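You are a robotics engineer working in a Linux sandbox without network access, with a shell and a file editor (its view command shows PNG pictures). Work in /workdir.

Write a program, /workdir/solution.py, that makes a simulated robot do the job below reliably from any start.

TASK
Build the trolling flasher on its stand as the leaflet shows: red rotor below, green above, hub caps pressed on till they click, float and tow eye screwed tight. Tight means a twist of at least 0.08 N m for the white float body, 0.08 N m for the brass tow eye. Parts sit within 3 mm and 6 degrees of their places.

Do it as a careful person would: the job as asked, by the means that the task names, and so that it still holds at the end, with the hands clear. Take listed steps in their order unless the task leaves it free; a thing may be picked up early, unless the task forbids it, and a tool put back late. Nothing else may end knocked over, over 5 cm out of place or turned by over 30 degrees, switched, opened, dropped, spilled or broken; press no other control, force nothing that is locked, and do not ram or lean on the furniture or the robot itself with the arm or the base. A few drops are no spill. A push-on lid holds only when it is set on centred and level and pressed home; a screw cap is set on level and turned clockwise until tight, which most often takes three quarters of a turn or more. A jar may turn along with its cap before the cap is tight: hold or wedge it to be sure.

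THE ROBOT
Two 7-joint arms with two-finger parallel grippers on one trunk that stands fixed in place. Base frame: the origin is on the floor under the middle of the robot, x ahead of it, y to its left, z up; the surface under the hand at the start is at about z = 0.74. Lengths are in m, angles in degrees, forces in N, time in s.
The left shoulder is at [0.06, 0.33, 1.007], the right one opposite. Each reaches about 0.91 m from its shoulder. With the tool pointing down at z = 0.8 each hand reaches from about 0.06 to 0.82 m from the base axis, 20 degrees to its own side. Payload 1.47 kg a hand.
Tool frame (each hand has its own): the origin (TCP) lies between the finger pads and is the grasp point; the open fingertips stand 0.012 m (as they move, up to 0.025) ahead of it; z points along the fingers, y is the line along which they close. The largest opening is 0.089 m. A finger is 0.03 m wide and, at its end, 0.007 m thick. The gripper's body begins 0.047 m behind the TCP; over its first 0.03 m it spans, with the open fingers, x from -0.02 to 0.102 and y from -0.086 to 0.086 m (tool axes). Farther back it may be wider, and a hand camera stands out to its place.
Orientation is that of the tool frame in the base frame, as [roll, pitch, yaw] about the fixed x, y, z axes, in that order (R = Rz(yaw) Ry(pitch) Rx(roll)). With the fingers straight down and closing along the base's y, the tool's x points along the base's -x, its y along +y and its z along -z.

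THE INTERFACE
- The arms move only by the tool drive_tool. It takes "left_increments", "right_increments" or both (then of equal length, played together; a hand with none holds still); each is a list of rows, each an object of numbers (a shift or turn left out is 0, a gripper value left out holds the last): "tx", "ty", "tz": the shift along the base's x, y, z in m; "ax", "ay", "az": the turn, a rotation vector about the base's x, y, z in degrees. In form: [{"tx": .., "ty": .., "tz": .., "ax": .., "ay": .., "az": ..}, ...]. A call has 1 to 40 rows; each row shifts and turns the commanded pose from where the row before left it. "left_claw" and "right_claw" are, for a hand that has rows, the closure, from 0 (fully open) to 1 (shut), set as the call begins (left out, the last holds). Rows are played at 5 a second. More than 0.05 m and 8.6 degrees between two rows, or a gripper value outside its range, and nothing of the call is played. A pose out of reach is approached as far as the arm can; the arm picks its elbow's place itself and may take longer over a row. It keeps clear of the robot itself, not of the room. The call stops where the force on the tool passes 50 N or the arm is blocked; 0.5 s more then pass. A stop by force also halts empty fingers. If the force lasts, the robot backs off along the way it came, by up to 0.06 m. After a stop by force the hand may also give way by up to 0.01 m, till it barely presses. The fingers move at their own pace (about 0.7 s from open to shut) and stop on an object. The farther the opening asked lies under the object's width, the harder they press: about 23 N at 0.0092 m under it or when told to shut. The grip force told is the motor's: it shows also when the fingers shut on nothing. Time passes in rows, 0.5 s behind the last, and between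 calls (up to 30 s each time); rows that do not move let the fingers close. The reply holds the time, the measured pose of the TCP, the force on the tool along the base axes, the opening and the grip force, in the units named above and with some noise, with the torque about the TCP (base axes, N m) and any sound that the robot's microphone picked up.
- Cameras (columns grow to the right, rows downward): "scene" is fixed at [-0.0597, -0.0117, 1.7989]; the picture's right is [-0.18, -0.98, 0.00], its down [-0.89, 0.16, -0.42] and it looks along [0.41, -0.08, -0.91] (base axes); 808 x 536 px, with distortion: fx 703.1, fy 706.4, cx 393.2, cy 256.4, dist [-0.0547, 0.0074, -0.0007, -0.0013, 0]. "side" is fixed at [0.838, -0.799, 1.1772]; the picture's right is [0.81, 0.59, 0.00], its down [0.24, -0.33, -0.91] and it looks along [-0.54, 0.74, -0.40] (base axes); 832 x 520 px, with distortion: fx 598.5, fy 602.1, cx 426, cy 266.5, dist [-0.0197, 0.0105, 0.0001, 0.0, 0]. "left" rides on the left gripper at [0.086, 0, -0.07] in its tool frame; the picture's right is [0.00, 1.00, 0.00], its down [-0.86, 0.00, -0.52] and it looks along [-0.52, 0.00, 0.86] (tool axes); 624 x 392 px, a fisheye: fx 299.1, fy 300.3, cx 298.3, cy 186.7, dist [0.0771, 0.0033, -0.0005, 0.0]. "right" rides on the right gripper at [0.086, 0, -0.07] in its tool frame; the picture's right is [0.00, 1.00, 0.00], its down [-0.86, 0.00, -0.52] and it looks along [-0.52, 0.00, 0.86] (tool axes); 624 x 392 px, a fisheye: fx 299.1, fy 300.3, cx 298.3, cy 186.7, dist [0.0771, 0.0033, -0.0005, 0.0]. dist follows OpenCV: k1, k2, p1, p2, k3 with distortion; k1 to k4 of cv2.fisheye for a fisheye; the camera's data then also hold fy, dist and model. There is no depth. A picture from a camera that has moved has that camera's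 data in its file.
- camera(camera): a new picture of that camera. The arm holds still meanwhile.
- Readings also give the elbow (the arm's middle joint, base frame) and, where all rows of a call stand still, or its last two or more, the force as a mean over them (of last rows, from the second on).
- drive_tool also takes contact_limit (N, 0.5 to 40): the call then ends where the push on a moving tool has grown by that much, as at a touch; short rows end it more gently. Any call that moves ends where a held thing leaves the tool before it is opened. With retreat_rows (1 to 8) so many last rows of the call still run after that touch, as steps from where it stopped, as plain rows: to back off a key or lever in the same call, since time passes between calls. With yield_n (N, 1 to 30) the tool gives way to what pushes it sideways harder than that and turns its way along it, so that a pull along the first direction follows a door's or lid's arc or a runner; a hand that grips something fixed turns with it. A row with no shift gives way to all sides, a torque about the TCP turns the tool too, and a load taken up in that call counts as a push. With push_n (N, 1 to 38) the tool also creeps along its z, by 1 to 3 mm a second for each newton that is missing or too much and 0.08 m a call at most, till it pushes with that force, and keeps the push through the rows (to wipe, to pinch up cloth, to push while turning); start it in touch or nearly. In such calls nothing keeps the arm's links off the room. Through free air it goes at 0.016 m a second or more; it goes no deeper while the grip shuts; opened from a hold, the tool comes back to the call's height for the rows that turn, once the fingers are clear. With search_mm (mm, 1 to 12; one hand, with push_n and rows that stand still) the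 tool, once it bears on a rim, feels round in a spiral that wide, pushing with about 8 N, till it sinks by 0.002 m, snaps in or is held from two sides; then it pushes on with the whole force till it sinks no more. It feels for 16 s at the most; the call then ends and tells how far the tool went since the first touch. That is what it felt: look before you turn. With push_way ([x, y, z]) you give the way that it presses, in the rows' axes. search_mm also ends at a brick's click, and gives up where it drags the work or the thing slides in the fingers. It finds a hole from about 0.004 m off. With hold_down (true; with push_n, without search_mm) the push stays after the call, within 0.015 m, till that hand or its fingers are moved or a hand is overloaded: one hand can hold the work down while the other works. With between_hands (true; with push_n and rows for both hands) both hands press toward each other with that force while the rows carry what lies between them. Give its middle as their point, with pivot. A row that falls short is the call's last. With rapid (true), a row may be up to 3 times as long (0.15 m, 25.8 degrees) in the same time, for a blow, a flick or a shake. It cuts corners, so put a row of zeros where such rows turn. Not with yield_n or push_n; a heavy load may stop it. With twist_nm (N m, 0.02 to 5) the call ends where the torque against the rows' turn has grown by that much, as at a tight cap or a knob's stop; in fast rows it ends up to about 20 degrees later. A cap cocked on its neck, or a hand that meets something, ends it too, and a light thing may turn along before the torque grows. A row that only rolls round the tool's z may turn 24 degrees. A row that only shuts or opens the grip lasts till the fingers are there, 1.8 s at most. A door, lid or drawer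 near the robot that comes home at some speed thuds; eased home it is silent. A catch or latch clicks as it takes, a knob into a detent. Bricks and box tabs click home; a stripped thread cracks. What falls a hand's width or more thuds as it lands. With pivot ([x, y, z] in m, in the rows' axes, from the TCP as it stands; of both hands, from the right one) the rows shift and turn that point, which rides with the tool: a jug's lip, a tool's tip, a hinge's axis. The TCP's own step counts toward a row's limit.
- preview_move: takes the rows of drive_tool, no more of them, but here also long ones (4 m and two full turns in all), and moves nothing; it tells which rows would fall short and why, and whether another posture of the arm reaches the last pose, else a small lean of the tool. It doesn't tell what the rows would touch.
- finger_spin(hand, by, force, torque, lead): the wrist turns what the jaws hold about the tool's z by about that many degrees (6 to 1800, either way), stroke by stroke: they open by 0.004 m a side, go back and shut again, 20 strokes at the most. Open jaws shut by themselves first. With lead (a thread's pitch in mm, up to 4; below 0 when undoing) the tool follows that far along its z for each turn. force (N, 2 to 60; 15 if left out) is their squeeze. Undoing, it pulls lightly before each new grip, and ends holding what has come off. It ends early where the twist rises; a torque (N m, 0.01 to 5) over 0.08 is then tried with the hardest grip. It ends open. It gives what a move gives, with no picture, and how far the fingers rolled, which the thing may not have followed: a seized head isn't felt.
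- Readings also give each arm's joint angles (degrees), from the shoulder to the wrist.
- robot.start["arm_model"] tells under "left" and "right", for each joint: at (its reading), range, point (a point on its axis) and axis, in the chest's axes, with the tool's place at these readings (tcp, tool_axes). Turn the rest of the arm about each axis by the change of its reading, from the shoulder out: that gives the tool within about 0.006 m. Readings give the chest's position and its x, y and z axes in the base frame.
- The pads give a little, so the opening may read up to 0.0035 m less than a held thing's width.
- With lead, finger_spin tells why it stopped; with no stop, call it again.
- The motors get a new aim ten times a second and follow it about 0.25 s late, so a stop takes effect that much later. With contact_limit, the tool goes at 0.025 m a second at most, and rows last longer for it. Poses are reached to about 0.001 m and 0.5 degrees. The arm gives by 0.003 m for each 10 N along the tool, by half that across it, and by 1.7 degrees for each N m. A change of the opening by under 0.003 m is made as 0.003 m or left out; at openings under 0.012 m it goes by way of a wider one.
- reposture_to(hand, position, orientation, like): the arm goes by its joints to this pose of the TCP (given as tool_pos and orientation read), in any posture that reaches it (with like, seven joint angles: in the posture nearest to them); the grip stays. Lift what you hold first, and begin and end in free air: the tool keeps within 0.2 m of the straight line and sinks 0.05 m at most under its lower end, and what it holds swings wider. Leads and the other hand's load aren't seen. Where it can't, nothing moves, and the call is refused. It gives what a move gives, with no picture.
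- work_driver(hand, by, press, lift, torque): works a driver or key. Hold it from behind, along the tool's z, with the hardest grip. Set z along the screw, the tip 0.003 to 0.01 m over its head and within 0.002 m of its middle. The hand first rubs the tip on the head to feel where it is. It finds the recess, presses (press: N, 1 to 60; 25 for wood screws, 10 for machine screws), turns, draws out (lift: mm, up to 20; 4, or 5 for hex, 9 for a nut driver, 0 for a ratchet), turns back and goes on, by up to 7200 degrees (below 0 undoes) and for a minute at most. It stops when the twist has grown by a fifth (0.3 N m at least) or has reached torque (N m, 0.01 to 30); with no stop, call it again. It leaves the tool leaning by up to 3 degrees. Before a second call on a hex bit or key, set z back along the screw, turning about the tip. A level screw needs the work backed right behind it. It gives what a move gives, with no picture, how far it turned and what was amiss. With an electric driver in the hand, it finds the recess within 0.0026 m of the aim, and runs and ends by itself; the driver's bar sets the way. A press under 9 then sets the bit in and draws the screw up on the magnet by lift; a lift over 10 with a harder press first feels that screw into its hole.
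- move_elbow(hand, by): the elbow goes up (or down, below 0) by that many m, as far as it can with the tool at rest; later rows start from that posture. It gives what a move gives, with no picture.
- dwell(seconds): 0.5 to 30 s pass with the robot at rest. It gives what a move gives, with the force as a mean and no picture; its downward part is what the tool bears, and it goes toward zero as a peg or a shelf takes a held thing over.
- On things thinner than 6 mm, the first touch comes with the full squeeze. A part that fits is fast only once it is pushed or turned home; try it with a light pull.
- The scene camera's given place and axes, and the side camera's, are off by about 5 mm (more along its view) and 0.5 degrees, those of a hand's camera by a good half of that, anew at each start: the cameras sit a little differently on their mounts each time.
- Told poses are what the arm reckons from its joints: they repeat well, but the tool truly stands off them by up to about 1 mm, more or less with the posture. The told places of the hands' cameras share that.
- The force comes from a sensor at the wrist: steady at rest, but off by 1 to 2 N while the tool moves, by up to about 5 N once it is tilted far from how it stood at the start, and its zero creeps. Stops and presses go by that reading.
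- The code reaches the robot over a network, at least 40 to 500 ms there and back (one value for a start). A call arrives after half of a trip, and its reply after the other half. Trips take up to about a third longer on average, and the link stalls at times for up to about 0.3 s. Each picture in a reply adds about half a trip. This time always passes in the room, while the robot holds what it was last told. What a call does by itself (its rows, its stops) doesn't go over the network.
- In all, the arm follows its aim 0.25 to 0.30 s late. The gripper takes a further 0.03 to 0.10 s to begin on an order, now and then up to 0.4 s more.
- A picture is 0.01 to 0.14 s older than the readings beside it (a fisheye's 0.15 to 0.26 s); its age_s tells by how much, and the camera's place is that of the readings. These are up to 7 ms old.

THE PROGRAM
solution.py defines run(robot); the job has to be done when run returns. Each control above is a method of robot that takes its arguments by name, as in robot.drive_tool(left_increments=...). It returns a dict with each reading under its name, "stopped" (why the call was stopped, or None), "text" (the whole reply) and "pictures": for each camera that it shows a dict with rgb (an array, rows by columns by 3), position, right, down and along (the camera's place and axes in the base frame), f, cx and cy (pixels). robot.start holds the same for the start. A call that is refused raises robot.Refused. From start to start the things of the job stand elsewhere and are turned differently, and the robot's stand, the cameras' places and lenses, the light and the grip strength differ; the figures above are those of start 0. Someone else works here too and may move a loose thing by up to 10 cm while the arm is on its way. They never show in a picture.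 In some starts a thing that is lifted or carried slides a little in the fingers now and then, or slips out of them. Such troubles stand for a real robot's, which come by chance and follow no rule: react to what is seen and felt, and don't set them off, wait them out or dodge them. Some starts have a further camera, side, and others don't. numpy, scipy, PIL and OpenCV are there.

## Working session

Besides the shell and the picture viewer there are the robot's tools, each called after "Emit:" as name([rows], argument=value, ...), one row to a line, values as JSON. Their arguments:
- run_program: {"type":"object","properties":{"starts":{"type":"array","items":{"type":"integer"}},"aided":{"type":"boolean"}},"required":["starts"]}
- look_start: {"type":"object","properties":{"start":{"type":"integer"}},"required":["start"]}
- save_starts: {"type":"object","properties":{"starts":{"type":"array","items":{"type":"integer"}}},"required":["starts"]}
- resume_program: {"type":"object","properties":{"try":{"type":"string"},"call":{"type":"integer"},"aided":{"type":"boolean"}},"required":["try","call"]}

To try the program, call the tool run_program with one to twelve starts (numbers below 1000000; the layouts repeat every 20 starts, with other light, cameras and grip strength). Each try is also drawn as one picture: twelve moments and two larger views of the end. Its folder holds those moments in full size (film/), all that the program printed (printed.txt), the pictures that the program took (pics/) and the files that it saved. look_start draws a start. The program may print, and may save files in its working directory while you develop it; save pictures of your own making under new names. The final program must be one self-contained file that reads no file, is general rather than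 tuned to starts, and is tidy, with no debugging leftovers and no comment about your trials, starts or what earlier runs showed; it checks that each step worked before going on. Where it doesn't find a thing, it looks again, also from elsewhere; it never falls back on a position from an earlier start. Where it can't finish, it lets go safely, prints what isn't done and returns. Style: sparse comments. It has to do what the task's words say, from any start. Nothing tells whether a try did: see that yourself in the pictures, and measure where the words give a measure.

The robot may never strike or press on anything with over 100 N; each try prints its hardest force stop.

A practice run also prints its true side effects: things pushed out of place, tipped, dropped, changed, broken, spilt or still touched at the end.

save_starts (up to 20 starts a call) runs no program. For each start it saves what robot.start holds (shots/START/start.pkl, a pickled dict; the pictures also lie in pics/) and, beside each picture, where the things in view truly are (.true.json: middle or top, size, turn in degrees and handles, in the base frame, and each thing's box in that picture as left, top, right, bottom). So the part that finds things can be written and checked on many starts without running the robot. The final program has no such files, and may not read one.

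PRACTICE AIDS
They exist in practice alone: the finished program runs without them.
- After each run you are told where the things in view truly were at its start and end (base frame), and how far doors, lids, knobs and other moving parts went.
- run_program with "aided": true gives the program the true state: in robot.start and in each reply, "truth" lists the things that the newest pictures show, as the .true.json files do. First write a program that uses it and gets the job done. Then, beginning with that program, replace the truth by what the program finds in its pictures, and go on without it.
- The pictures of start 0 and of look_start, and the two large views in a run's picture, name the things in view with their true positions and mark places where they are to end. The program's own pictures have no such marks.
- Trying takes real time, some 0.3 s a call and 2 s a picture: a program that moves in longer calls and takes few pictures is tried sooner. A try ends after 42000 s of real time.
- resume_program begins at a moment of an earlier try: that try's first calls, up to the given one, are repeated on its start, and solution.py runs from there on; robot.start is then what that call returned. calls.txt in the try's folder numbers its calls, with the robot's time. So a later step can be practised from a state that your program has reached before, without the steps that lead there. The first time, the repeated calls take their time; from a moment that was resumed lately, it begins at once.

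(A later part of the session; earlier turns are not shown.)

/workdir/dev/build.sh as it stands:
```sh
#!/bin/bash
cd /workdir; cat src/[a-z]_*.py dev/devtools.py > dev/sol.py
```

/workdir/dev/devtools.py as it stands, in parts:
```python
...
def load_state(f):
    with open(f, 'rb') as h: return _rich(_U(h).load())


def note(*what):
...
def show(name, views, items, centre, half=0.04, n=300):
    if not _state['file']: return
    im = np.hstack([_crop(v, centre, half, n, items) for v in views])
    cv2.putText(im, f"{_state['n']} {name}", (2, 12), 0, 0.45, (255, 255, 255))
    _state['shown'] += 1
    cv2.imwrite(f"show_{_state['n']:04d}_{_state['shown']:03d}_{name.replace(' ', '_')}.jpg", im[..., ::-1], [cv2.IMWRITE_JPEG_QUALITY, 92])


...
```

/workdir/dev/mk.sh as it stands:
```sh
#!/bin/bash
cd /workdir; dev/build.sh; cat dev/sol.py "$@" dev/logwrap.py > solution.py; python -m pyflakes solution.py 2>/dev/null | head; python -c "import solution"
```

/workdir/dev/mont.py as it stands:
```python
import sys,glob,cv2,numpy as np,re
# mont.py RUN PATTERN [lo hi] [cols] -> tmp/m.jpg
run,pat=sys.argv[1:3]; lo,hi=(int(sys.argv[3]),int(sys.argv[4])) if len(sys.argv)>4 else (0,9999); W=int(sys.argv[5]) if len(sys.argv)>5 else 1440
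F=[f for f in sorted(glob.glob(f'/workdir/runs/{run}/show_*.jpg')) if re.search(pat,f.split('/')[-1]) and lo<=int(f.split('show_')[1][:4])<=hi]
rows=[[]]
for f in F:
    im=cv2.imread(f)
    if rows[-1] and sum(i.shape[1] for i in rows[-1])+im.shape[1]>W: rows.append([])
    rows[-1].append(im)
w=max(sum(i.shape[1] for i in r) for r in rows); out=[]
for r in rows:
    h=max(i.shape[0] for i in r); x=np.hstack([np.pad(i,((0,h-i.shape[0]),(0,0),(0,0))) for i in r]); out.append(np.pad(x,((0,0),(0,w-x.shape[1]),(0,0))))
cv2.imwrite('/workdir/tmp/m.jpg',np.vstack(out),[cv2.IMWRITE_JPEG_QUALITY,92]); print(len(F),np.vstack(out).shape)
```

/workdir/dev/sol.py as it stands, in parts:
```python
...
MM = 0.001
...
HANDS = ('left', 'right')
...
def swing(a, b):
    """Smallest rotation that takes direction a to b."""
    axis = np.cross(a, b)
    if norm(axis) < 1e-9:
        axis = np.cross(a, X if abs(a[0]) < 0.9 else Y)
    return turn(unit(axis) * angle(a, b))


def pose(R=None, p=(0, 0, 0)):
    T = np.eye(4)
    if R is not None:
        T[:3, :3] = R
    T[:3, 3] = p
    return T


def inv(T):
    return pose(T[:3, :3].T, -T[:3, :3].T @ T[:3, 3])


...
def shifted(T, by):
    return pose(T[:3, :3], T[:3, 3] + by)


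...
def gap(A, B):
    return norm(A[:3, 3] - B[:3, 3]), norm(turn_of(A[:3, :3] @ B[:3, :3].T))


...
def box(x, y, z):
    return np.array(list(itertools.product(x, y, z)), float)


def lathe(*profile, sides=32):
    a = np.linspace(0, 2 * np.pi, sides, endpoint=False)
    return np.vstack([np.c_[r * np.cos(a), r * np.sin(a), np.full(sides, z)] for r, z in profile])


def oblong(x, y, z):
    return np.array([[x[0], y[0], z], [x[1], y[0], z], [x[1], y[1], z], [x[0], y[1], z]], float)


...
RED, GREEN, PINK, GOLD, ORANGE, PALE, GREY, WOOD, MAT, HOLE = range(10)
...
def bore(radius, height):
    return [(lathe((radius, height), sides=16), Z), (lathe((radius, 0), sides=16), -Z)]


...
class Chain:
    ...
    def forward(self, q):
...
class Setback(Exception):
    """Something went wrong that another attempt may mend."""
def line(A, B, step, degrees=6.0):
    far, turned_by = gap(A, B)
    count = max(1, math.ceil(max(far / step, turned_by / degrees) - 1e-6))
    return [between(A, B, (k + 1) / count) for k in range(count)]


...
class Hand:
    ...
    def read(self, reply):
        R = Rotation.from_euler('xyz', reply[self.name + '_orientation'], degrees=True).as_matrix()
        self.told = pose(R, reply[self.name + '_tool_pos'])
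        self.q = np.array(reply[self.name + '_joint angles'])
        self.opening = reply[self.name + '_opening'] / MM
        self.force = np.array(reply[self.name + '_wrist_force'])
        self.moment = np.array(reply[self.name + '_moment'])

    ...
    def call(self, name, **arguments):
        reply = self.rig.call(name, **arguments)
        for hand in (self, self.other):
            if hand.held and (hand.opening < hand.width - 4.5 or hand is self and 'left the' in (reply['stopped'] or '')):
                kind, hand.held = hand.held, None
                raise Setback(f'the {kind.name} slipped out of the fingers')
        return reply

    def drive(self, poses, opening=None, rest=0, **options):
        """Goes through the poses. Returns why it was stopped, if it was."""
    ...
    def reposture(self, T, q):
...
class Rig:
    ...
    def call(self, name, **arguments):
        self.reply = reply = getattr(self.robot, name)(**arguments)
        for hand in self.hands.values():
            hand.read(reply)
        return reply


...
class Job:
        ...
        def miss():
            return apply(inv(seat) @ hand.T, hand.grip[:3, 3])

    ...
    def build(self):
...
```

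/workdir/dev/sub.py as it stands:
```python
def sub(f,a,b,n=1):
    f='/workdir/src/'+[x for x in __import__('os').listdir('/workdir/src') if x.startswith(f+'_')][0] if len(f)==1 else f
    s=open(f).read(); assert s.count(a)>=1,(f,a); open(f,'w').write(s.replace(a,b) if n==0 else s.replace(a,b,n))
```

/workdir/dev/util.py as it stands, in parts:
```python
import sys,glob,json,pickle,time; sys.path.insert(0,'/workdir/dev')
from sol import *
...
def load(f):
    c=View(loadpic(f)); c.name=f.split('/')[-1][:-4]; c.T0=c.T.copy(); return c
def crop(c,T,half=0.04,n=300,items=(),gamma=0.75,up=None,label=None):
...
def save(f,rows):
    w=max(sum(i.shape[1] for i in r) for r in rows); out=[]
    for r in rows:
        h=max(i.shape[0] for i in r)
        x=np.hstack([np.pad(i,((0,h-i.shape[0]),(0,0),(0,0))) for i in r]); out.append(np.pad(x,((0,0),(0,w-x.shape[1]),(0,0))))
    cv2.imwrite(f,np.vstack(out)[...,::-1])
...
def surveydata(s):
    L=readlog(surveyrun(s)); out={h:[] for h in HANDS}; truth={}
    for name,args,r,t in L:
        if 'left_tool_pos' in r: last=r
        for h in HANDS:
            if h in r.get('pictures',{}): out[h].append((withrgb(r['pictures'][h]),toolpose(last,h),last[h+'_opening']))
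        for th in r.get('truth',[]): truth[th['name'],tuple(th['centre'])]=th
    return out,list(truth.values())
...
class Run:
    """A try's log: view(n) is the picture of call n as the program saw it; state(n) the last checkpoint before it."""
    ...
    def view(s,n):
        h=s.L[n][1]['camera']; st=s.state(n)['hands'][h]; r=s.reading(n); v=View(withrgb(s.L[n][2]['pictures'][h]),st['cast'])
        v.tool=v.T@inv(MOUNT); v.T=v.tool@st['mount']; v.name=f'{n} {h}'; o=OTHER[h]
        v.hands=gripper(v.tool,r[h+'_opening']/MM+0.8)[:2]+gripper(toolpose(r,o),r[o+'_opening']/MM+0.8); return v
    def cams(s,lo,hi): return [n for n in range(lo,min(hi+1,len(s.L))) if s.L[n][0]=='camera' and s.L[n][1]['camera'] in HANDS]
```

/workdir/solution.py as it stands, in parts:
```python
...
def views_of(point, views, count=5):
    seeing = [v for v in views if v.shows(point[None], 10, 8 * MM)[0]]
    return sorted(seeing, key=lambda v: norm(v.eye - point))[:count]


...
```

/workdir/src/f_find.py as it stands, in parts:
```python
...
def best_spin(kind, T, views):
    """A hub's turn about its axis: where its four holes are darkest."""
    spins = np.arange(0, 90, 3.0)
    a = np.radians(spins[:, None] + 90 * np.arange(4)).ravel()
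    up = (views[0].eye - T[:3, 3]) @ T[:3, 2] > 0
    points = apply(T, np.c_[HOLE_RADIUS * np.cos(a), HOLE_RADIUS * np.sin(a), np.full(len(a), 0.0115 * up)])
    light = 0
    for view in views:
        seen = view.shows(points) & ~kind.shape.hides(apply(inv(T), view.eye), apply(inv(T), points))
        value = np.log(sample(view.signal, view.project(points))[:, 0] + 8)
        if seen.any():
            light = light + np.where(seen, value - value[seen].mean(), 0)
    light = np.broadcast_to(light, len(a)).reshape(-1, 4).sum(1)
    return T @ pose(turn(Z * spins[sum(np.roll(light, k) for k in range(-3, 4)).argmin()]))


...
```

View /workdir/tmp/a.jpg

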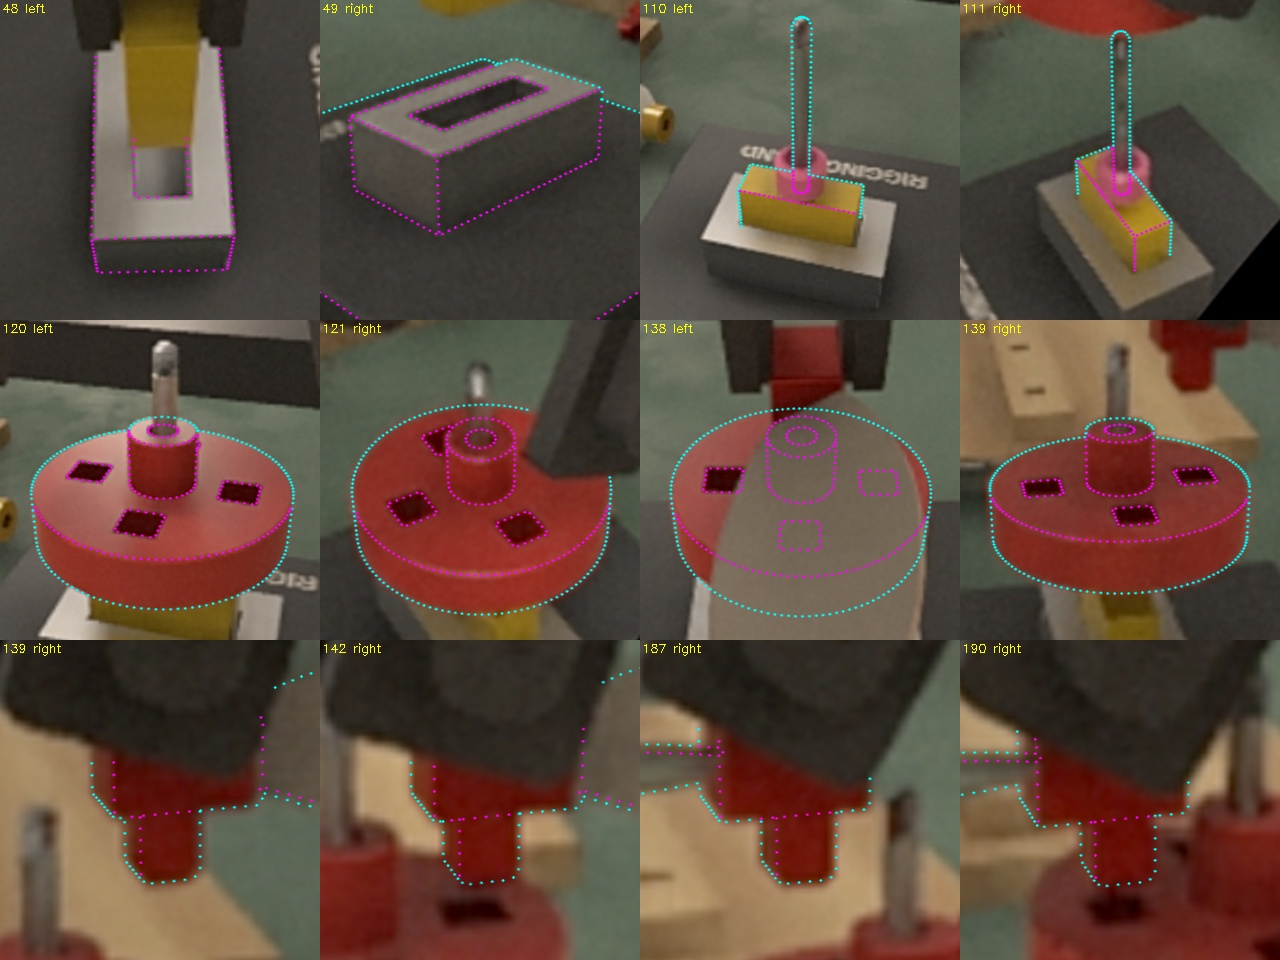

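```bash
cd /workdir && export OMP_NUM_THREADS=1 && cat > tmp/ed.py <<'EOF'
import sys; sys.path.insert(0,'dev')
from sub import sub
sub('c',"(box((-60, 60), (-60, 60), (0, 14)), GREY), (box((-28.2, 28.2), (-15.3, 15.3), (14, 33)), PALE)","(box((-60, 60), (-60, 60), (0, 12)), GREY), (box((-28.1, 28.1), (-15.4, 15.4), (12, 31.7)), PALE)")
sub('c',"oblong((-18.4, 18.4), (-6.4, 6.4), 33)","oblong((-18.2, 18.2), (-6.2, 6.2), 31.7)")
sub('c',"lathe((2.5, 32), (2.5, 86), (1.7, 87), sides=16)","lathe((2.35, 32), (2.35, 85.8), (1.4, 87), sides=16)")
sub('c',"lathe((2.5, 44), (2.5, 110), (1.7, 111), sides=16)","lathe((2.35, 44), (2.35, 109.8), (1.4, 111), sides=16)")
sub('c',"for z, side in ((11.5, Z), (0, -Z))","for z, side in ((11.7, Z), (0, -Z))")
sub('c',"lathe((28, 0), (28, 11.5), sides=64), colour), (lathe((7.5, 11.5), (7.5, 24))","lathe((28.2, 0), (28.2, 11.7), sides=64), colour), (lathe((7.3, 11.7), (7.3, 24))")
sub('c',"bore(2.8, 24)","bore(3.2, 24)")
sub('k',"""STEPS = [('keel', 14), ('bead', 46), ('red hub', 58), *[('red vane', 69.5)] * 4, ('red cap', 82), ('float', 92),
         ('bead', 136), ('green hub', 148), *[('green vane', 159.5)] * 4, ('green cap', 172), ('bead', 182), ('eye', 194)]""",
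"""STEPS = [('keel', 16), ('bead', 48), ('red hub', 60), *[('red vane', 72)] * 4, ('red cap', 84), ('float', 94),
         ('bead', 138), ('green hub', 150), *[('green vane', 162)] * 4, ('green cap', 174), ('bead', 184), ('eye', 196)]""")
sub('k',"0, 0.0115])","0, 0.012])")
sub('k',"0.019 if","0.016 if")
sub('l',"""        T = shifted(T, offsets[0])
        note('last look'""","""        T = unspun(kind, shifted(T, offsets[0]), thing.T)
        note('last look'""")
sub('l',"""        T = shifted(T, offsets[0])
        note('seen by""","""        T = unspun(kind, shifted(T, offsets[0]), held)
        note('seen by""")
sub('l',"        hand.grip = inv(hand.T) @ fit\n","        hand.grip = inv(hand.T) @ unspun(hand.held, fit, T)\n")
sub('j',"def cheapest(","""def unspun(kind, T, before):
    \"\"\"A round part's new pose, without the turn about its axis that no picture can show.\"\"\"
    return T if kind.spin else pose(swing(before[:3, 2], T[:3, 2]) @ before[:3, :3], T[:3, 3])


def cheapest(""")
sub('i',"""    def reposture(self, T, q):
        T = shifted(T, -self.bias)
        angles = Rotation.from_matrix(T[:3, :3]).as_euler('xyz', degrees=True)
        reply = self.call('reposture_to', hand=self.name, position=T[:3, 3].tolist(), orientation=angles.tolist(),
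                          like=q.tolist())
        if np.abs(self.q - q).max() > 12: note('posture off', self.q, q)
        if reply['stopped']:
            raise Setback(f'the {self.name} arm was held up')
""","""    def reposture(self, T, q):
        \"\"\"Goes to the posture by the joints. Where the robot declines, rows take it along the same way.\"\"\"
        angles = Rotation.from_matrix(T[:3, :3]).as_euler('xyz', degrees=True).tolist()
        for share in (0.25, 0.33, 0.5, 1):
            try:
                stopped = self.call('reposture_to', hand=self.name, position=(T[:3, 3] - self.bias).tolist(),
                                    orientation=angles, like=q.tolist())['stopped']
                break
            except self.rig.robot.Refused:
                note('reposture refused', share, self.q, q)
                steps = np.linspace(self.q, self.q + share * (q - self.q), 8)
                poses = self.chain.forward(steps)[0]
                poses[:, :3, 3] += self.T[:3, 3] - poses[0, :3, 3]
                stopped = self.drive([S for A, B in itertools.pairwise(poses) for S in line(A, B, 0.025, 7)])
                if stopped:
                    break
        if np.abs(self.q - q).max() > 12: note('posture off', self.q, q)
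        if stopped or gap(self.T, T)[0] > 0.01:
            raise Setback(f'the {self.name} arm was held up')
""")
sub('l',"""        if stopped and miss()[2] > entry - 0.002:
            hand.drive([], rest=2, push_n=8, search_mm=3, push_way=(-seat[:3, 2]).tolist())
            note('searched', miss() / MM, hand.force, self.rig.reply['stopped'], self.rig.reply['text'][:300])
        hand.drive(line(hand.T, shifted(hand.T, -seat[:3, 2] * (miss()[2] + 0.002)), 0.003), contact_limit=6)
        note('down', miss() / MM, hand.force)
""","""        for _ in range(2):
            if not stopped:
                hand.drive(line(hand.T, shifted(hand.T, -seat[:3, 2] * (miss()[2] + 0.002)), 0.003), contact_limit=6)
            note('down', miss() / MM, hand.force)
            if miss()[2] < (0.007 if kind.sort in ('float', 'eye') else 0.004 if kind.sort == 'cap' else 0.002):
                break
            hand.drive([], rest=2, push_n=6, search_mm=2, push_way=(-seat[:3, 2]).tolist())
            note('searched', miss() / MM, hand.force, self.rig.reply['stopped'], self.rig.reply['text'].split('chest axes')[-1][60:400])
            stopped = None
""")
sub('l',"self.rig.reply['text'][:200], list(self.rig.reply))","self.rig.reply['text'].split('chest axes')[-1][60:400], list(self.rig.reply)[19:])")
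sub('l',"self.rig.reply['text'][:400])","self.rig.reply['text'].split('chest axes')[-1][60:600])")
sub('l',"    Job(robot).build()","    resumed(Job, robot).build()")
EOF
python tmp/ed.py && cat >> dev/devtools.py <<'EOF'


def resumed(make, robot):
    if not robot.start.get('time', 1) or not _os.path.exists('/workdir/tmp/resume.txt'):
        return make(robot)
    import glob
    name, n = open('/workdir/tmp/resume.txt').read().split()
    now, robot.start = robot.start, _pickle.load(open(f'/workdir/shots/{int(name.split("start")[1].split("_")[0]) % 20}/start.pkl', 'rb'))
    with open(f'/workdir/runs/{name}/log.pkl', 'rb') as f:
        first = _pickle.load(f)[2]
    if 'arm_model' in first: robot.start = first
    job, state = make(robot), load_state(f'/workdir/runs/{name}/state_{int(n):04d}.pkl')
    job.room = job.tower.room = state['room']
    job.loose, job.tower.parts, job.surveys = state['loose'], state['parts'], state['surveys']
    for h in job.hands: h.__dict__.update(state['hands'][h.name])
    job.rig.call('dwell', seconds=0.5)
    return job
EOF
sed -i 's/0.0115 \* up/0.0117 * up/' src/f_find.py; dev/mk.sh
```

```text
(no output)
```

Emit:
run_program(starts=[2,5,4], aided=true)

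```text
start 2: the program ran to its end; ended at 524 s after 340 calls; force stops 0; side effects: none; picture: runs/011_start2/film.png
truly, at the start (base frame, m): rigging stand middle [0.574, 0.037, 0.756], turned 75.0 degrees; yellow keel weight middle [0.522, 0.16, 0.783], turned 129.0 degrees; pink spacer bead middle [0.393, 0.284, 0.746], turned 179.0 degrees; pink spacer bead middle [0.458, 0.093, 0.746], turned -159.0 degrees; pink spacer bead middle [0.476, -0.104, 0.758], turned -7.0 degrees; red rotor hub middle [0.49, 0.485, 0.76], turned 110.0 degrees; red leaf vane middle [0.606, 0.433, 0.766], turned 0.0 degrees; red leaf vane middle [0.606, 0.371, 0.766], turned 0.0 degrees; red leaf vane middle [0.606, 0.309, 0.766], turned 0.0 degrees; red leaf vane middle [0.522, 0.258, 0.77], turned 89.0 degrees; green rotor hub middle [0.468, -0.219, 0.764], turned -5.0 degrees; green leaf vane middle [0.607, -0.107, 0.766], turned 0.0 degrees; green leaf vane middle [0.556, -0.247, 0.772], turned 4.0 degrees; green leaf vane middle [0.674, -0.263, 0.752], turned 24.0 degrees; green leaf vane middle [0.522, -0.306, 0.764], turned -8.0 degrees; red hub cap middle [0.49, 0.354, 0.757], turned -90.0 degrees
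truly, at the end (base frame, m): rigging stand middle [0.574, 0.037, 0.756], turned 75.0 degrees; yellow keel weight middle [0.574, 0.037, 0.799], turned 75.0 degrees; pink spacer bead middle [0.393, 0.284, 0.746], turned 179.0 degrees; pink spacer bead middle [0.575, 0.037, 0.794], turned -147.0 degrees; pink spacer bead middle [0.476, -0.104, 0.758], turned -7.0 degrees; red rotor hub middle [0.574, 0.037, 0.812], turned -16.0 degrees; red leaf vane middle [0.559, -0.015, 0.814], turned -107.0 degrees; red leaf vane middle [0.588, 0.088, 0.814], turned 74.0 degrees; red leaf vane middle [0.626, 0.023, 0.814], turned -15.0 degrees; red leaf vane middle [0.523, 0.051, 0.814], turned 164.0 degrees; green rotor hub middle [0.468, -0.219, 0.764], turned -5.0 degrees; green leaf vane middle [0.607, -0.107, 0.766], turned 0.0 degrees; green leaf vane middle [0.556, -0.247, 0.772], turned 4.0 degrees; green leaf vane middle [0.674, -0.263, 0.752], turned 24.0 degrees; green leaf vane middle [0.522, -0.306, 0.764], turned -8.0 degrees; red hub cap middle [0.574, 0.037, 0.83], turned -97.0 degrees
built 7
cpu 82 calls 340 MB 260

start 5: the program ran to its end; ended at 579 s after 410 calls; force stops 0; side effects: none; picture: runs/011_start5/film.png
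truly, at the start (base frame, m): rigging stand middle [0.516, -0.001, 0.756], turned -90.0 degrees; yellow keel weight middle [0.408, 0.082, 0.783], turned 53.0 degrees; pink spacer bead middle [0.438, 0.258, 0.758], turned 115.0 degrees; pink spacer bead middle [0.426, 0.003, 0.746], turned -166.0 degrees; pink spacer bead middle [0.467, -0.213, 0.758], turned -125.0 degrees; red rotor hub middle [0.37, 0.302, 0.763], turned -90.0 degrees; red leaf vane middle [0.569, 0.471, 0.75], turned 3.0 degrees; red leaf vane middle [0.556, 0.321, 0.766], turned 0.0 degrees; red leaf vane middle [0.473, 0.478, 0.75], turned 61.0 degrees; red leaf vane middle [0.494, 0.139, 0.75], turned -13.0 degrees; green rotor hub middle [0.411, -0.349, 0.764], turned 85.0 degrees; green leaf vane middle [0.588, -0.14, 0.762], turned 58.0 degrees; green leaf vane middle [0.48, -0.391, 0.752], turned -110.0 degrees; green leaf vane middle [0.557, -0.281, 0.766], turned 0.0 degrees; green leaf vane middle [0.602, -0.335, 0.762], turned 2.0 degrees; red hub cap middle [0.44, 0.304, 0.757], turned -90.0 degrees
truly, at the end (base frame, m): rigging stand middle [0.516, -0.001, 0.756], turned -90.0 degrees; yellow keel weight middle [0.515, -0.002, 0.799], turned -90.0 degrees; pink spacer bead middle [0.438, 0.258, 0.758], turned 115.0 degrees; pink spacer bead middle [0.516, -0.002, 0.794], turned 131.0 degrees; pink spacer bead middle [0.467, -0.213, 0.758], turned -125.0 degrees; red rotor hub middle [0.515, -0.002, 0.812], turned -89.0 degrees; red leaf vane middle [0.516, -0.055, 0.814], turned -89.0 degrees; red leaf vane middle [0.569, -0.001, 0.814], turned 1.0 degrees; red leaf vane middle [0.515, 0.052, 0.814], turned 91.0 degrees; red leaf vane middle [0.462, -0.002, 0.814], turned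 -179.0 degrees; green rotor hub middle [0.411, -0.349, 0.764], turned 85.0 degrees; green leaf vane middle [0.588, -0.14, 0.762], turned 58.0 degrees; green leaf vane middle [0.48, -0.391, 0.752], turned -110.0 degrees; green leaf vane middle [0.557, -0.281, 0.766], turned 0.0 degrees; green leaf vane middle [0.602, -0.335, 0.762], turned 2.0 degrees; red hub cap middle [0.515, -0.002, 0.83], turned -106.0 degrees
built 7
cpu 106 calls 410 MB 277

start 4: the program ran to its end; ended at 144 s after 77 calls; force stops 0; side effects: none; picture: runs/011_start4/film.png
truly, at the start (base frame, m): rigging stand middle [0.506, -0.059, 0.756], turned -137.0 degrees; yellow keel weight middle [0.46, 0.16, 0.797], turned -90.0 degrees; pink spacer bead middle [0.39, 0.35, 0.758], turned -27.0 degrees; pink spacer bead middle [0.432, 0.113, 0.758], turned -72.0 degrees; pink spacer bead middle [0.448, -0.264, 0.758], turned 2.0 degrees; red rotor hub middle [0.506, 0.395, 0.758], turned 107.0 degrees; red leaf vane middle [0.538, 0.14, 0.764], turned -121.0 degrees; red leaf vane middle [0.556, 0.271, 0.766], turned 0.0 degrees; red leaf vane middle [0.385, 0.423, 0.75], turned 121.0 degrees; red leaf vane middle [0.452, 0.068, 0.75], turned 135.0 degrees; green rotor hub middle [0.437, -0.339, 0.764], turned -150.0 degrees; green leaf vane middle [0.557, -0.207, 0.766], turned 0.0 degrees; green leaf vane middle [0.557, -0.269, 0.766], turned 0.0 degrees; green leaf vane middle [0.393, -0.486, 0.746], turned -149.0 degrees; green leaf vane middle [0.502, -0.448, 0.758], turned -55.0 degrees; red hub cap middle [0.44, 0.254, 0.757], turned -90.0 degrees
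truly, at the end (base frame, m): rigging stand middle [0.506, -0.059, 0.756], turned -137.0 degrees; yellow keel weight middle [0.46, 0.133, 0.788], turned -90.0 degrees; pink spacer bead middle [0.39, 0.35, 0.758], turned -27.0 degrees; pink spacer bead middle [0.432, 0.113, 0.758], turned -72.0 degrees; pink spacer bead middle [0.448, -0.264, 0.758], turned 2.0 degrees; red rotor hub middle [0.506, 0.396, 0.758], turned 107.0 degrees; red leaf vane middle [0.537, 0.14, 0.764], turned -121.0 degrees; red leaf vane middle [0.556, 0.271, 0.766], turned 0.0 degrees; red leaf vane middle [0.385, 0.423, 0.75], turned 121.0 degrees; red leaf vane middle [0.452, 0.068, 0.75], turned 135.0 degrees; green rotor hub middle [0.437, -0.339, 0.764], turned -150.0 degrees; green leaf vane middle [0.557, -0.207, 0.766], turned 0.0 degrees; green leaf vane middle [0.557, -0.269, 0.766], turned 0.0 degrees; green leaf vane middle [0.393, -0.486, 0.746], turned -149.0 degrees; green leaf vane middle [0.502, -0.448, 0.758], turned -55.0 degrees; red hub cap middle [0.44, 0.254, 0.757], turned -90.0 degrees
built 0
cpu 55 calls 77 MB 261
```

```bash
cd /workdir && sed -n '/step 7/,$p' runs/011_start2/notes.txt | cut -c1-420 | grep -v '^.* survey \[' | head -40; echo =====; sed -n '/step 7/,$p' runs/011_start5/notes.txt | cut -c1-420 | grep -v '^.* survey \[' | head -22; echo ====; cut -c1-220 runs/011_start4/notes.txt | head -20; grep -h -E 'refused|searched|posture off' runs/011_start*/notes.txt | cut -c1-400
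```

```text
[257 t380 c52] ======== step 7 red cap
[263 t388 c54] examined red cap flat 1660.33 moved [-0.46 -0.06 0.21] tilt 0.2 0.19 ((0.98), (0.72))
[263 t388 c54] plan 1.89 left width 17.4 q 1.89 lean 0.19 hand over False
[265 t393 c54] last look [-0.1 0.35 -0.29] 0.02 ((0.99), (0.78))
[267 t397 c54] at grasp [-0.36 0.04 0.27] [ 0.3 0.6 -0.1]
[268 t398 c54] shut 17.5 of 17.4 [0.4 0.6 0. ] 28.0
[270 t399 c54] grip left [-0.12 -0.03 0.33] [-0.11 -0.95 -0.01] judge 0.99 0.67 opening 17.5
[273 t401 c55] sight [0.45 0.67 1.92] [-0.92 0.06 0.64] apart [ 0.02 -0.72 -0.91] ((0.96), (0.59))
[273 t401 c55] grip left [ 1.81 -0.13 -2.55] [0.07 1.25 0. ] judge 0.97 0.61 opening 17.5
[276 t403 c56] sight [0.76 0.83 1.06] [-0.95 0.14 0.7 ] apart [-0.18 -0.59 -0.1 ] ((0.94), (0.58))
[276 t403 c56] grip left [-0.14 0.03 0.39] [ 0.9 -0.37 -0.01] judge 0.98 0.64 opening 17.5
[280 t407 c56] before descent [ 0.54 -0.07 21.22] entry 19.0 lean 1.96
[281 t410 c56] entered [-0.38 0.26 12.71] [ 0.4 0.3 -0.3]
[282 t411 c56] stopped left stopped in row 3 (left hand): the force on the tool changed by as much as was asked; the commanded pose now lies on the row's line, as far along as th [ 0.1 0.2 -0.4]
[282 t411 c56] down [ 0.73 0.5 12.41] [ 0.1 0.2 -0.4]
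[283 t429 c56] searched [-0.48 -0.43 1.21] [1.6 1.5 5. ] None
[284 t430 c56] down [ 0.1 -0.24 1.01] [1.6 2.2 9.2]
[285 t434 c56] pressed [ 2.36  0.29 -0.19] [-4.   5.9 27.6] , 1.0]]
heard: snap ["left joints allow a turn about the tool's z of", 'chest position', 'chest axes', 'heard', 'truth', 'pictures']
[287 t437 c56] SETBACK the left arm was held up
[287 t437 c56] ======== step 7 red cap
[313 t463 c69] SETBACK there is no red cap to be had
[313 t463 c69] ======== step 7 red cap
[338 t506 c82] SETBACK there is no red cap to be had
=====
[325 t450 c75] ======== step 7 red cap
[327 t455 c75] posture off [ 16.2 1.6 -13.7 147.3 -1.2 31.4 108.2] [ 2.56 1.8 -0.02 147.22 -2.08 31.33 109.29]
[330 t458 c76] examined red cap flat 1677.9 moved [-0.97 -0.54 0.19] tilt 0.12 0.07 ((0.98), (0.67))
[330 t458 c77] plan 1.89 left width 17.4 q 1.89 lean 0.07 hand over False
[332 t462 c77] last look [ 0.08 0.54 -0.35] 0.02 ((0.99), (0.84))
[334 t466 c77] at grasp [0.09 0.34 0.72] [ 0. -0.2 -0.1]
[335 t467 c77] shut 17.5 of 17.4 [ 0.1 -0.4 0.1] 28.5
[337 t468 c77] grip left [-0.94 -0. -0.31] [ 0.13 -0.97 0. ] judge 1.0 0.71 opening 17.5
[337 t468 c77] making way for left
[343 t478 c78] sight [ 0.53 -0.15 0.19] [-0.2 0.15 0.03] apart [ 0.18 -0.29 0.52] ((0.96), (0.66))
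[343 t478 c78] grip left [ 0.77 0.03 -0.84] [0.46 0.6 0.01] judge 0.98 0.69 opening 17.5
[346 t480 c78] sight [-0.13 0.21 -0.71] [-0.1 0.19 0.08] apart [ 0.82 -0.8 1.26] ((0.96), (0.67))
[346 t480 c78] grip left [-0.45 0.05 0.66] [ 0.68 -0.44 -0. ] judge 0.98 0.65 opening 17.5
[350 t484 c78] before descent [ 0.26 -0.27 21.51] entry 19.0 lean 1.84
[351 t486 c78] entered [ 0.26 -0.22 12.71] [ 0.1 -0.5 0.7]
[352 t488 c78] stopped left stopped in row 3 (left hand): the force on the tool changed by as much as was asked; the commanded pose now lies on the row's line, as far along as th [ 0. -0.2 0.6]
[352 t488 c78] down [ 0.84 -0.05 12.41] [ 0. -0.2 0.6]
[353 t493 c78] stopped left stopped in row 2 (left hand): it sank and bears again, or is held from two sides; the commanded pose is now the measured one [ 0. -0.4 0.9]
[353 t493 c78] searched [-0.03 -0.38 1.5 ] [ 0. -0.4 0.9] stopped in row 2 (left hand): it sank and bears again, or is held from two sides; the commanded pose is now the measured one d in row 2 (left hand): it sank and bears again, or is held from two sides; the commanded pose is now the measured one
[354 t494 c78] down [ 1.26 -0.13 1.21] [-0.9 0.6 6.2]
[355 t497 c78] pressed [2.93 0.46 0.11] [-5.8  4.8 24.3] , 1.0]]
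heard: snap ["left joints allow a turn about the tool's z of", 'chest position', 'chest axes', 'heard', 'truth', 'pictures']
====
[30 t34 c27] survey [ 0.5 -0.06] 43.6 [('green hub', [437, -339, 759], 0, 2941), ('red hub', [505, 394, 755], 13, 2849), ('red cap', [439, 254, 754], 0, 1841), ('green vane', [521, -269, 768], 0, 1302), ('red vane', [520
[30 t34 c27] ======== step 0 keel
[35 t64 c29] examined keel seated 701.72 moved [-0.75 -0.7 -0.38] tilt 0.38 0.39 ((0.79), (0.48))
[35 t64 c29] plan 0.31 left width 12 q 0.31 lean 0.39 hand over False
[37 t70 c29] last look [ 0.63 -0.12 0.45] 0.24 ((0.82), (0.67))
[39 t74 c29] at grasp [0.1 0.55 0.76] [-0.5 0. 0.1]
[42 t77 c29] shut 12.1 of 12 [-0.1 0. 0.5] 28.1
[44 t78 c29] grip left [-2.05 0.07 1.62] [-0.16 -0. 0.35] judge 0.79 0.76 opening 12.1
[45 t80 c29] SETBACK the keel slipped out of the fingers
[45 t80 c29] ======== step 0 keel
[71 t109 c54] survey [ 0.5 -0.06] 43.6 [('green hub', [437, -339, 759], 0, 3211), ('red hub', [505, 394, 755], 13, 2789), ('green cap', [337, -321, 742], 0, 1747), ('red cap', [439, 255, 754], 0, 1496), ('green vane', [5
[71 t109 c54] SETBACK there is no keel to be had
[71 t109 c54] ======== step 0 keel
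[75 t139 c55] examined keel flat 0 moved [ 0.53 -0.01 -0.03] tilt 89.96 89.94 ((0.70), (0.15))
[75 t139 c55] SETBACK the keel is not where it was
[88 t139 c34] searched [ 1.17 -0.34 0.28] [0.3 0.2 0.3] stopped in row 2 (left hand): it sank and bears again, or is held from two sides; the commanded pose is now the measured one d in row 2 (left hand): it sank and bears again, or is held from two sides; the commanded pose is now the measured one
[122 t199 c39] searched [ 0.52 0.95 36.91] [-0.5 0.1 5.3] None
[124 t217 c39] searched [ 0.45 2.58 36.99] [-0.3 -0.5 5.9] None
[219 t336 c49] searched [ 0.35 -1.45 -1.65] [0.5 0.5 0.7] stopped in row 2 (left hand): it sank and bears again, or is held from two sides; the commanded pose is now the measured one d in row 2 (left hand): it sank and bears again, or is held from two sides; the commanded pose is now the measured one
[283 t429 c56] searched [-0.48 -0.43 1.21] [1.6 1.5 5. ] None
[304 t425 c73] reposture refused 0.25 [ 53.9 47.6 -3.3 106.7 9.8 -32. -92. ] [ 24.36 8.33 0.94 115.93 36.61 48.58 92.14]
[327 t455 c75] posture off [ 16.2 1.6 -13.7 147.3 -1.2 31.4 108.2] [ 2.56 1.8 -0.02 147.22 -2.08 31.33 109.29]
[353 t493 c78] searched [-0.03 -0.38 1.5 ] [ 0. -0.4 0.9] stopped in row 2 (left hand): it sank and bears again, or is held from two sides; the commanded pose is now the measured one d in row 2 (left hand): it sank and bears again, or is held from two sides; the commanded pose is now the measured one
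```

```bash
cd /workdir && export OMP_NUM_THREADS=1 && ls -l --time-style=full-iso runs/011_start5/notes.txt runs/011_start5/solution.py runs/011_start5/film.png runs/011_start4/notes.txt runs/011_start5/state_0030.pkl| cut -c25-; cat > tmp/l1.py <<'EOF'
import sys; sys.path.insert(0,'/workdir/dev')
from util import *
R=Run('011_start4'); L=R.L
for n in (42,43,45): print(n,L[n][0],str(L[n][1])[:300],L[n][2]['left_tool_pos'],L[n][2]['left_opening'],L[n][2]['left_wrist_force'],L[n][2]['text'].split('chest axes')[-1][55:].replace('\n',' | '))
print([t for t in L[45][2]['truth'] if 'keel' in t['name']][:1])
c=np.array([0.46,0.14,0.78]); st=R.state(71); K=[t for t in st['loose'] if t.kind.name=='keel']
V=[R.view(n) for n in R.cams(46,75)]; V=views_of(c,V,4)
save('tmp/a.jpg',[[crop(v,c,0.06,330) for v in V],[crop(R.view(n),c,0.06,330) for n in (37,44)]+[crop(R.view(n),c,0.06,330) for n in R.cams(72,75)]])
R=Run('011_start2'); L=R.L
for n in range(284,288): print(n,L[n][0],str(L[n][1])[:150],L[n][2]['left_tool_pos'],L[n][2]['left_opening'],L[n][2]['left_wrist_force'],L[n][2].get('heard'),L[n][2]['stopped'])
for r in ('011_start2','011_start5','011_start4'):
    print([(n,x[2]['heard']) for n,x in enumerate(Run(r).L) if isinstance(x[2],dict) and 'heard' in x[2]])
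EOF
python tmp/l1.py
```

```text
    2245 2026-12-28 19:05:03.547511499 +0000 runs/011_start4/notes.txt
 1486616 1970-01-01 00:00:00.000000000 +0000 runs/011_start5/film.png
   14732 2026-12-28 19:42:34.688548770 +0000 runs/011_start5/notes.txt
  106492 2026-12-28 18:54:49.361388369 +0000 runs/011_start5/solution.py
  866808 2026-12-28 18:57:58.744435903 +0000 runs/011_start5/state_0030.pkl
42 drive_tool {'left_increments': [{}], 'left_claw': 1.0} [0.4596, 0.1606, 0.8035] 0.0121 [-0.1, 0.0, 0.5] 
43 drive_tool {'left_increments': [{'tx': 0.0, 'ty': 0.0, 'tz': 0.02200000000000002, 'ax': 0.0, 'ay': 0.0, 'az': 0.0}]} [0.4594, 0.16, 0.8258] 0.0121 [-0.2, -0.1, -1.0] 
45 drive_tool {'left_increments': [{'tx': 0.0, 'ty': 0.0, 'tz': 0.015000000000000013, 'ax': 0.0, 'ay': 0.0, 'az': 0.0}, {'tx': 0.0, 'ty': 0.0, 'tz': 0.015000000000000013, 'ax': 0.0, 'ay': 0.0, 'az': 0.0}]} [0.4598, 0.1597, 0.8562] 0.0 [0.0, 0.0, 0.5] topped in row 2 (left hand): the held thing left the tool; the commanded pose is now the measured one
[{'name': 'yellow keel weight', 'centre': [0.46, 0.133, 0.788], 'size': [0.036, 0.012, 0.087], 'yaw': -90.0, 'tilt': 64, 'foot_top_z': [0.753, 0.824]}]
284 drive_tool {'left_increments': [{'tx': -3.6938056482416215e-06, 'ty': -2.6663826550733793e-05, 'tz': -0.001603360458308667, 'ax': 0.0, 'ay': 0.0, 'az': 0.0}, {'t [0.5718, 0.0376, 0.8535] 0.0168 [1.6, 2.2, 9.2] None None
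285 drive_tool {'left_increments': [{'tx': -2.3034653032771857e-06, 'ty': -1.662762071481111e-05, 'tz': -0.0009998590982117639, 'ax': 0.0, 'ay': 0.0, 'az': 0.0}, {'t [0.5739, 0.0369, 0.8523] 0.0168 [-4.0, 5.9, 27.6] snap None
286 drive_tool {'left_increments': [{}], 'left_claw': 0.7480314960629921} [0.5734, 0.0375, 0.8525] 0.0221 [0.1, 0.6, 0.5] None None
287 drive_tool {'left_increments': [{'tx': 4.031064280729524e-05, 'ty': 0.00029098336250931583, 'tz': 0.017497534218706923, 'ax': 0.0, 'ay': 0.0, 'az': 0.0}, {'tx':  [0.5684, 0.0367, 0.867] 0.0221 [0.4, 0.1, 0.2] None None
[(285, 'snap')]
[(355, 'snap')]
[]
```

View /workdir/tmp/a.jpg

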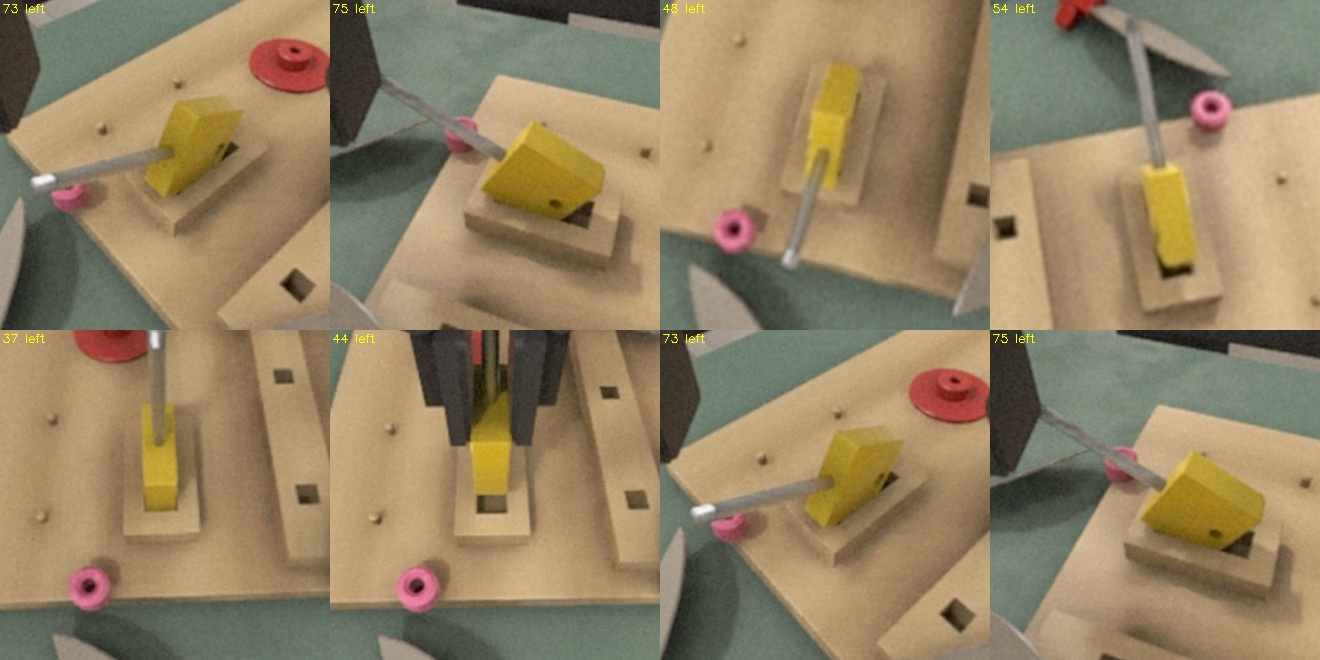

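```bash
cd /workdir && python - <<'EOF'
import glob,os,re
for r in ('010_start5','010_start2','011_start2','011_start5','011_start4'):
    T={int(l.split()[0]):float(l.split()[1]) for l in open(f'runs/{r}/calls.txt') if l.split()[0].isdigit()}
    t0=os.path.getmtime(f'runs/{r}/solution.py'); F=sorted(glob.glob(f'runs/{r}/state_*.pkl'))
    print(r,[(int(f[-8:-4]),round(T[int(f[-8:-4])]),round(os.path.getmtime(f)-t0)) for f in F],round(os.path.getmtime(f'runs/{r}/notes.txt')-t0), round(os.path.getmtime(f'runs/{r}')-t0))
EOF
ls -l --time-style=full-iso runs/011_start5/calls.txt runs/011_start5/printed.txt | cut -c25-; du -sh runs; df -h /workdir | tail -1
```

```text
010_start5 [(30, 35, 131), (60, 83, 284), (92, 123, 465), (121, 162, 635), (152, 197, 787), (199, 260, 1063), (243, 313, 1281)] 1431 1493
010_start2 [(30, 36, 132), (62, 89, 324)] 371 388
011_start2 [(30, 35, 191), (62, 97, 461), (93, 142, 703), (128, 221, 1197), (160, 259, 1385), (190, 293, 1575), (224, 340, 1858), (257, 380, 2077), (287, 437, 2582), (313, 464, 2703)] 2854 2948
011_start5 [(30, 35, 189), (60, 96, 462), (91, 137, 657), (117, 165, 776), (146, 223, 1054), (181, 264, 1254), (228, 326, 1589), (277, 387, 1904), (325, 452, 2261), (357, 502, 2615), (383, 542, 2725)] 2865 2962
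011_start4 [(30, 35, 185), (45, 80, 380), (71, 110, 515)] 614 656
 8867 1970-01-01 00:00:00.000000000 +0000 runs/011_start5/calls.txt
   33 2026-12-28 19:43:32.014989102 +0000 runs/011_start5/printed.txt
503M	runs
/dev/vda        252G  2.1G   80G   3% /
```

```bash
cd /workdir && export OMP_NUM_THREADS=1
cat > tmp/l1.py <<'EOF'
import sys; sys.path.insert(0,'/workdir/dev')
from util import *
rows=[]
for run in('011_start5','011_start2'):
  L=Run(run).L; C={}; last={}
  for n,(name,a,r,t) in enumerate(L):
    if not isinstance(r,dict) or name=='camera' or name=='start': continue
    if name=='reposture_to':
        h=a['hand']; C[h]=np.array(a['position']); d=np.zeros(3); k='R'
    elif name=='drive_tool':
        h=next(h for h in HANDS if h+'_increments' in a); d=np.array([[x.get(k,0) for k in('tx','ty','tz')] for x in a[h+'_increments']]).sum(0); k='c' if 'contact_limit' in a else 'd'
        if C.get(h) is None: continue
        C[h]=C[h]+d
        if r['stopped'] or 'push_n' in a: C[h]=None; continue
    else: continue
    e=(np.array(r[h+'_tool_pos'])-C[h])/MM
    if run[-1]=='5' and (92<=n<=146 or 328<=n<=351): print(n,h[0],k,(d/MM).round(1),'err',e.round(1),np.round(r[h+'_wrist_force'],1),'t',r['time'])
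EOF
python tmp/l1.py
```

```text
92 l d [0. 0. 0.] err [ 0.1 -0.1  0.4] [0.1 0.1 0.2] t 139.7
93 l R [0. 0. 0.] err [-0.2  0.4  0.3] [0.1 0.3 0.2] t 141.8
95 l R [0. 0. 0.] err [-0.5  0.1 -0. ] [0.  0.2 0.4] t 144.1
97 l R [0. 0. 0.] err [-0.9  0.2 -0.2] [0.3 0.4 0.1] t 145.9
99 l R [0. 0. 0.] err [0.3 0.5 0. ] [0.  0.2 0.2] t 148.3
101 l R [0. 0. 0.] err [0.4 0.5 0.2] [-0.1  0.4  0.3] t 150.4
103 l R [0. 0. 0.] err [ 0.8 -0.1  0.1] [0.1 0.3 0.4] t 152.0
105 r R [0. 0. 0.] err [-0.4  0.1  0.6] [0.5 0.  0. ] t 154.6
107 r R [0. 0. 0.] err [ 0.8 -0.1 -0. ] [ 0.1  0.1 -0.2] t 156.2
109 r R [0. 0. 0.] err [-0.   0.9 -0.1] [0.1 0.2 0.1] t 158.7
111 r R [0. 0. 0.] err [ 0.1  0.4 -0.1] [ 0.5  0.  -0.2] t 161.0
113 r R [0. 0. 0.] err [ 0.7 -0.2  0.5] [0.3 0.3 0. ] t 162.9
115 r R [0. 0. 0.] err [1.5 0.4 0.6] [ 0.4  0.1 -0.1] t 164.7
118 l R [0. 0. 0.] err [ 0.  -0.9 -0.4] [0.2 0.2 0.3] t 188.6
120 l R [0. 0. 0.] err [ 0.2 -0.1  0.1] [0.1 0.2 0.2] t 191.3
122 l R [0. 0. 0.] err [ 0.3 -0.2  0. ] [0.3 0.2 0. ] t 194.9
124 l d [-0.7 -0.   0.1] err [ 0.3  0.1 -0.5] [0.2 0.4 0. ] t 196.3
125 l c [ -3.4  -6.9 -49.1] err [ 0.8 -0.4  0.3] [0.2 0.3 0.1] t 199.0
126 l d [-0.4  0.4 -0.7] err [ 1.1  0.4 -0.1] [0.2 0.1 0.1] t 199.9
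127 l d [-0.3 -0.6  0.2] err [ 0.1 -0.   0.5] [0.1 0.1 0. ] t 200.8
128 l d [ 0.7  0.3 -0.5] err [ 0.8 -0.2  0.2] [0.  0.3 0. ] t 201.7
129 l d [0. 0. 0.] err [ 0.5 -0.1  0.3] [0.2 0.3 0.1] t 203.3
130 l d [ 0.  0. 22.] err [ 0.3 -0.5 -0.1] [ 0.2  0.2 -0.3] t 204.2
132 l R [0. 0. 0.] err [ 0.2 -0.6 -0.1] [ 0.3 -0.1 -0.7] t 207.2
133 r R [0. 0. 0.] err [0.7 0.3 0.2] [0.4 0.4 0.4] t 210.4
136 l d [ -1.1  -0.2 -16.3] err [ 0.3  0.5 -0.2] [ 0.2  0.  -0.8] t 212.0
139 l d [ 0.  -0.2 -2.2] err [0.7 0.3 0.2] [ 0.2 -0.1 -0.6] t 213.7
140 l d [-0.3  0.2 -0.7] err [0.7 0.2 0.5] [ 0.2 -0.2 -0.7] t 214.6
141 l c [ -0.    0.1 -10.4] err [ 0.6 -0.   0. ] [ 0.2 -0.2 -0.5] t 216.6
329 l R [0. 0. 0.] err [-0.  -0.6 -0.6] [-0.1 -0.2  0.2] t 458.4
331 l R [0. 0. 0.] err [-0.1 -0.4 -0.2] [ 0.1 -0.1  0. ] t 461.8
333 l d [ 0.1  0.6 -0. ] err [-0.   0.6  0.1] [ 0.1 -0.1  0. ] t 463.2
334 l c [ -0.1  -1.  -50.4] err [-0.   0.2 -0.6] [ 0.  -0.2 -0.1] t 466.1
335 l d [0. 0. 0.] err [ 0.2  0.1 -0.3] [ 0.1 -0.4  0.1] t 467.2
336 l d [ 0.  0. 22.] err [ 0.4 -0.1  0.1] [0.  0.  0.1] t 468.1
338 r R [0. 0. 0.] err [ 0.4 -0.5 -0.7] [0.4 0.  0.1] t 471.4
339 l R [0. 0. 0.] err [-0.4 -0.6  0.4] [ 0.1 -0.3  0. ] t 473.3
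340 r d [0. 0. 0.] err [ 0.6 -0.1 -0.2] [0.4 0.2 0. ] t 474.6
341 r R [0. 0. 0.] err [-0.6 -0.8 -0.7] [0.5 0.  0.4] t 478.4
344 l d [  0.8   1.  -17.8] err [-0.2  0.1  0.5] [ 0.1  0.1 -0.2] t 480.0
347 l d [-0.5  0.  -1.7] err [-0.2 -0.3 -0.1] [ 0.1 -0.4 -0.4] t 481.6
348 l d [-0.   0.4  0.2] err [-0.6 -0.4 -0.6] [ 0.1 -0.3 -0.3] t 482.5
349 l d [0.3 0.1 0.5] err [-0.4  0.3  0.1] [ 0.3 -0.4 -0.1] t 483.4
350 l d [-0.1 -0.6 -0.5] err [-0.4 -0.1 -0.5] [ 0.2 -0.4  0. ] t 484.3
351 l c [-0.1  0.2 -9.5] err [-0.1 -0.5  0.2] [ 0.1 -0.5  0.7] t 486.4
```

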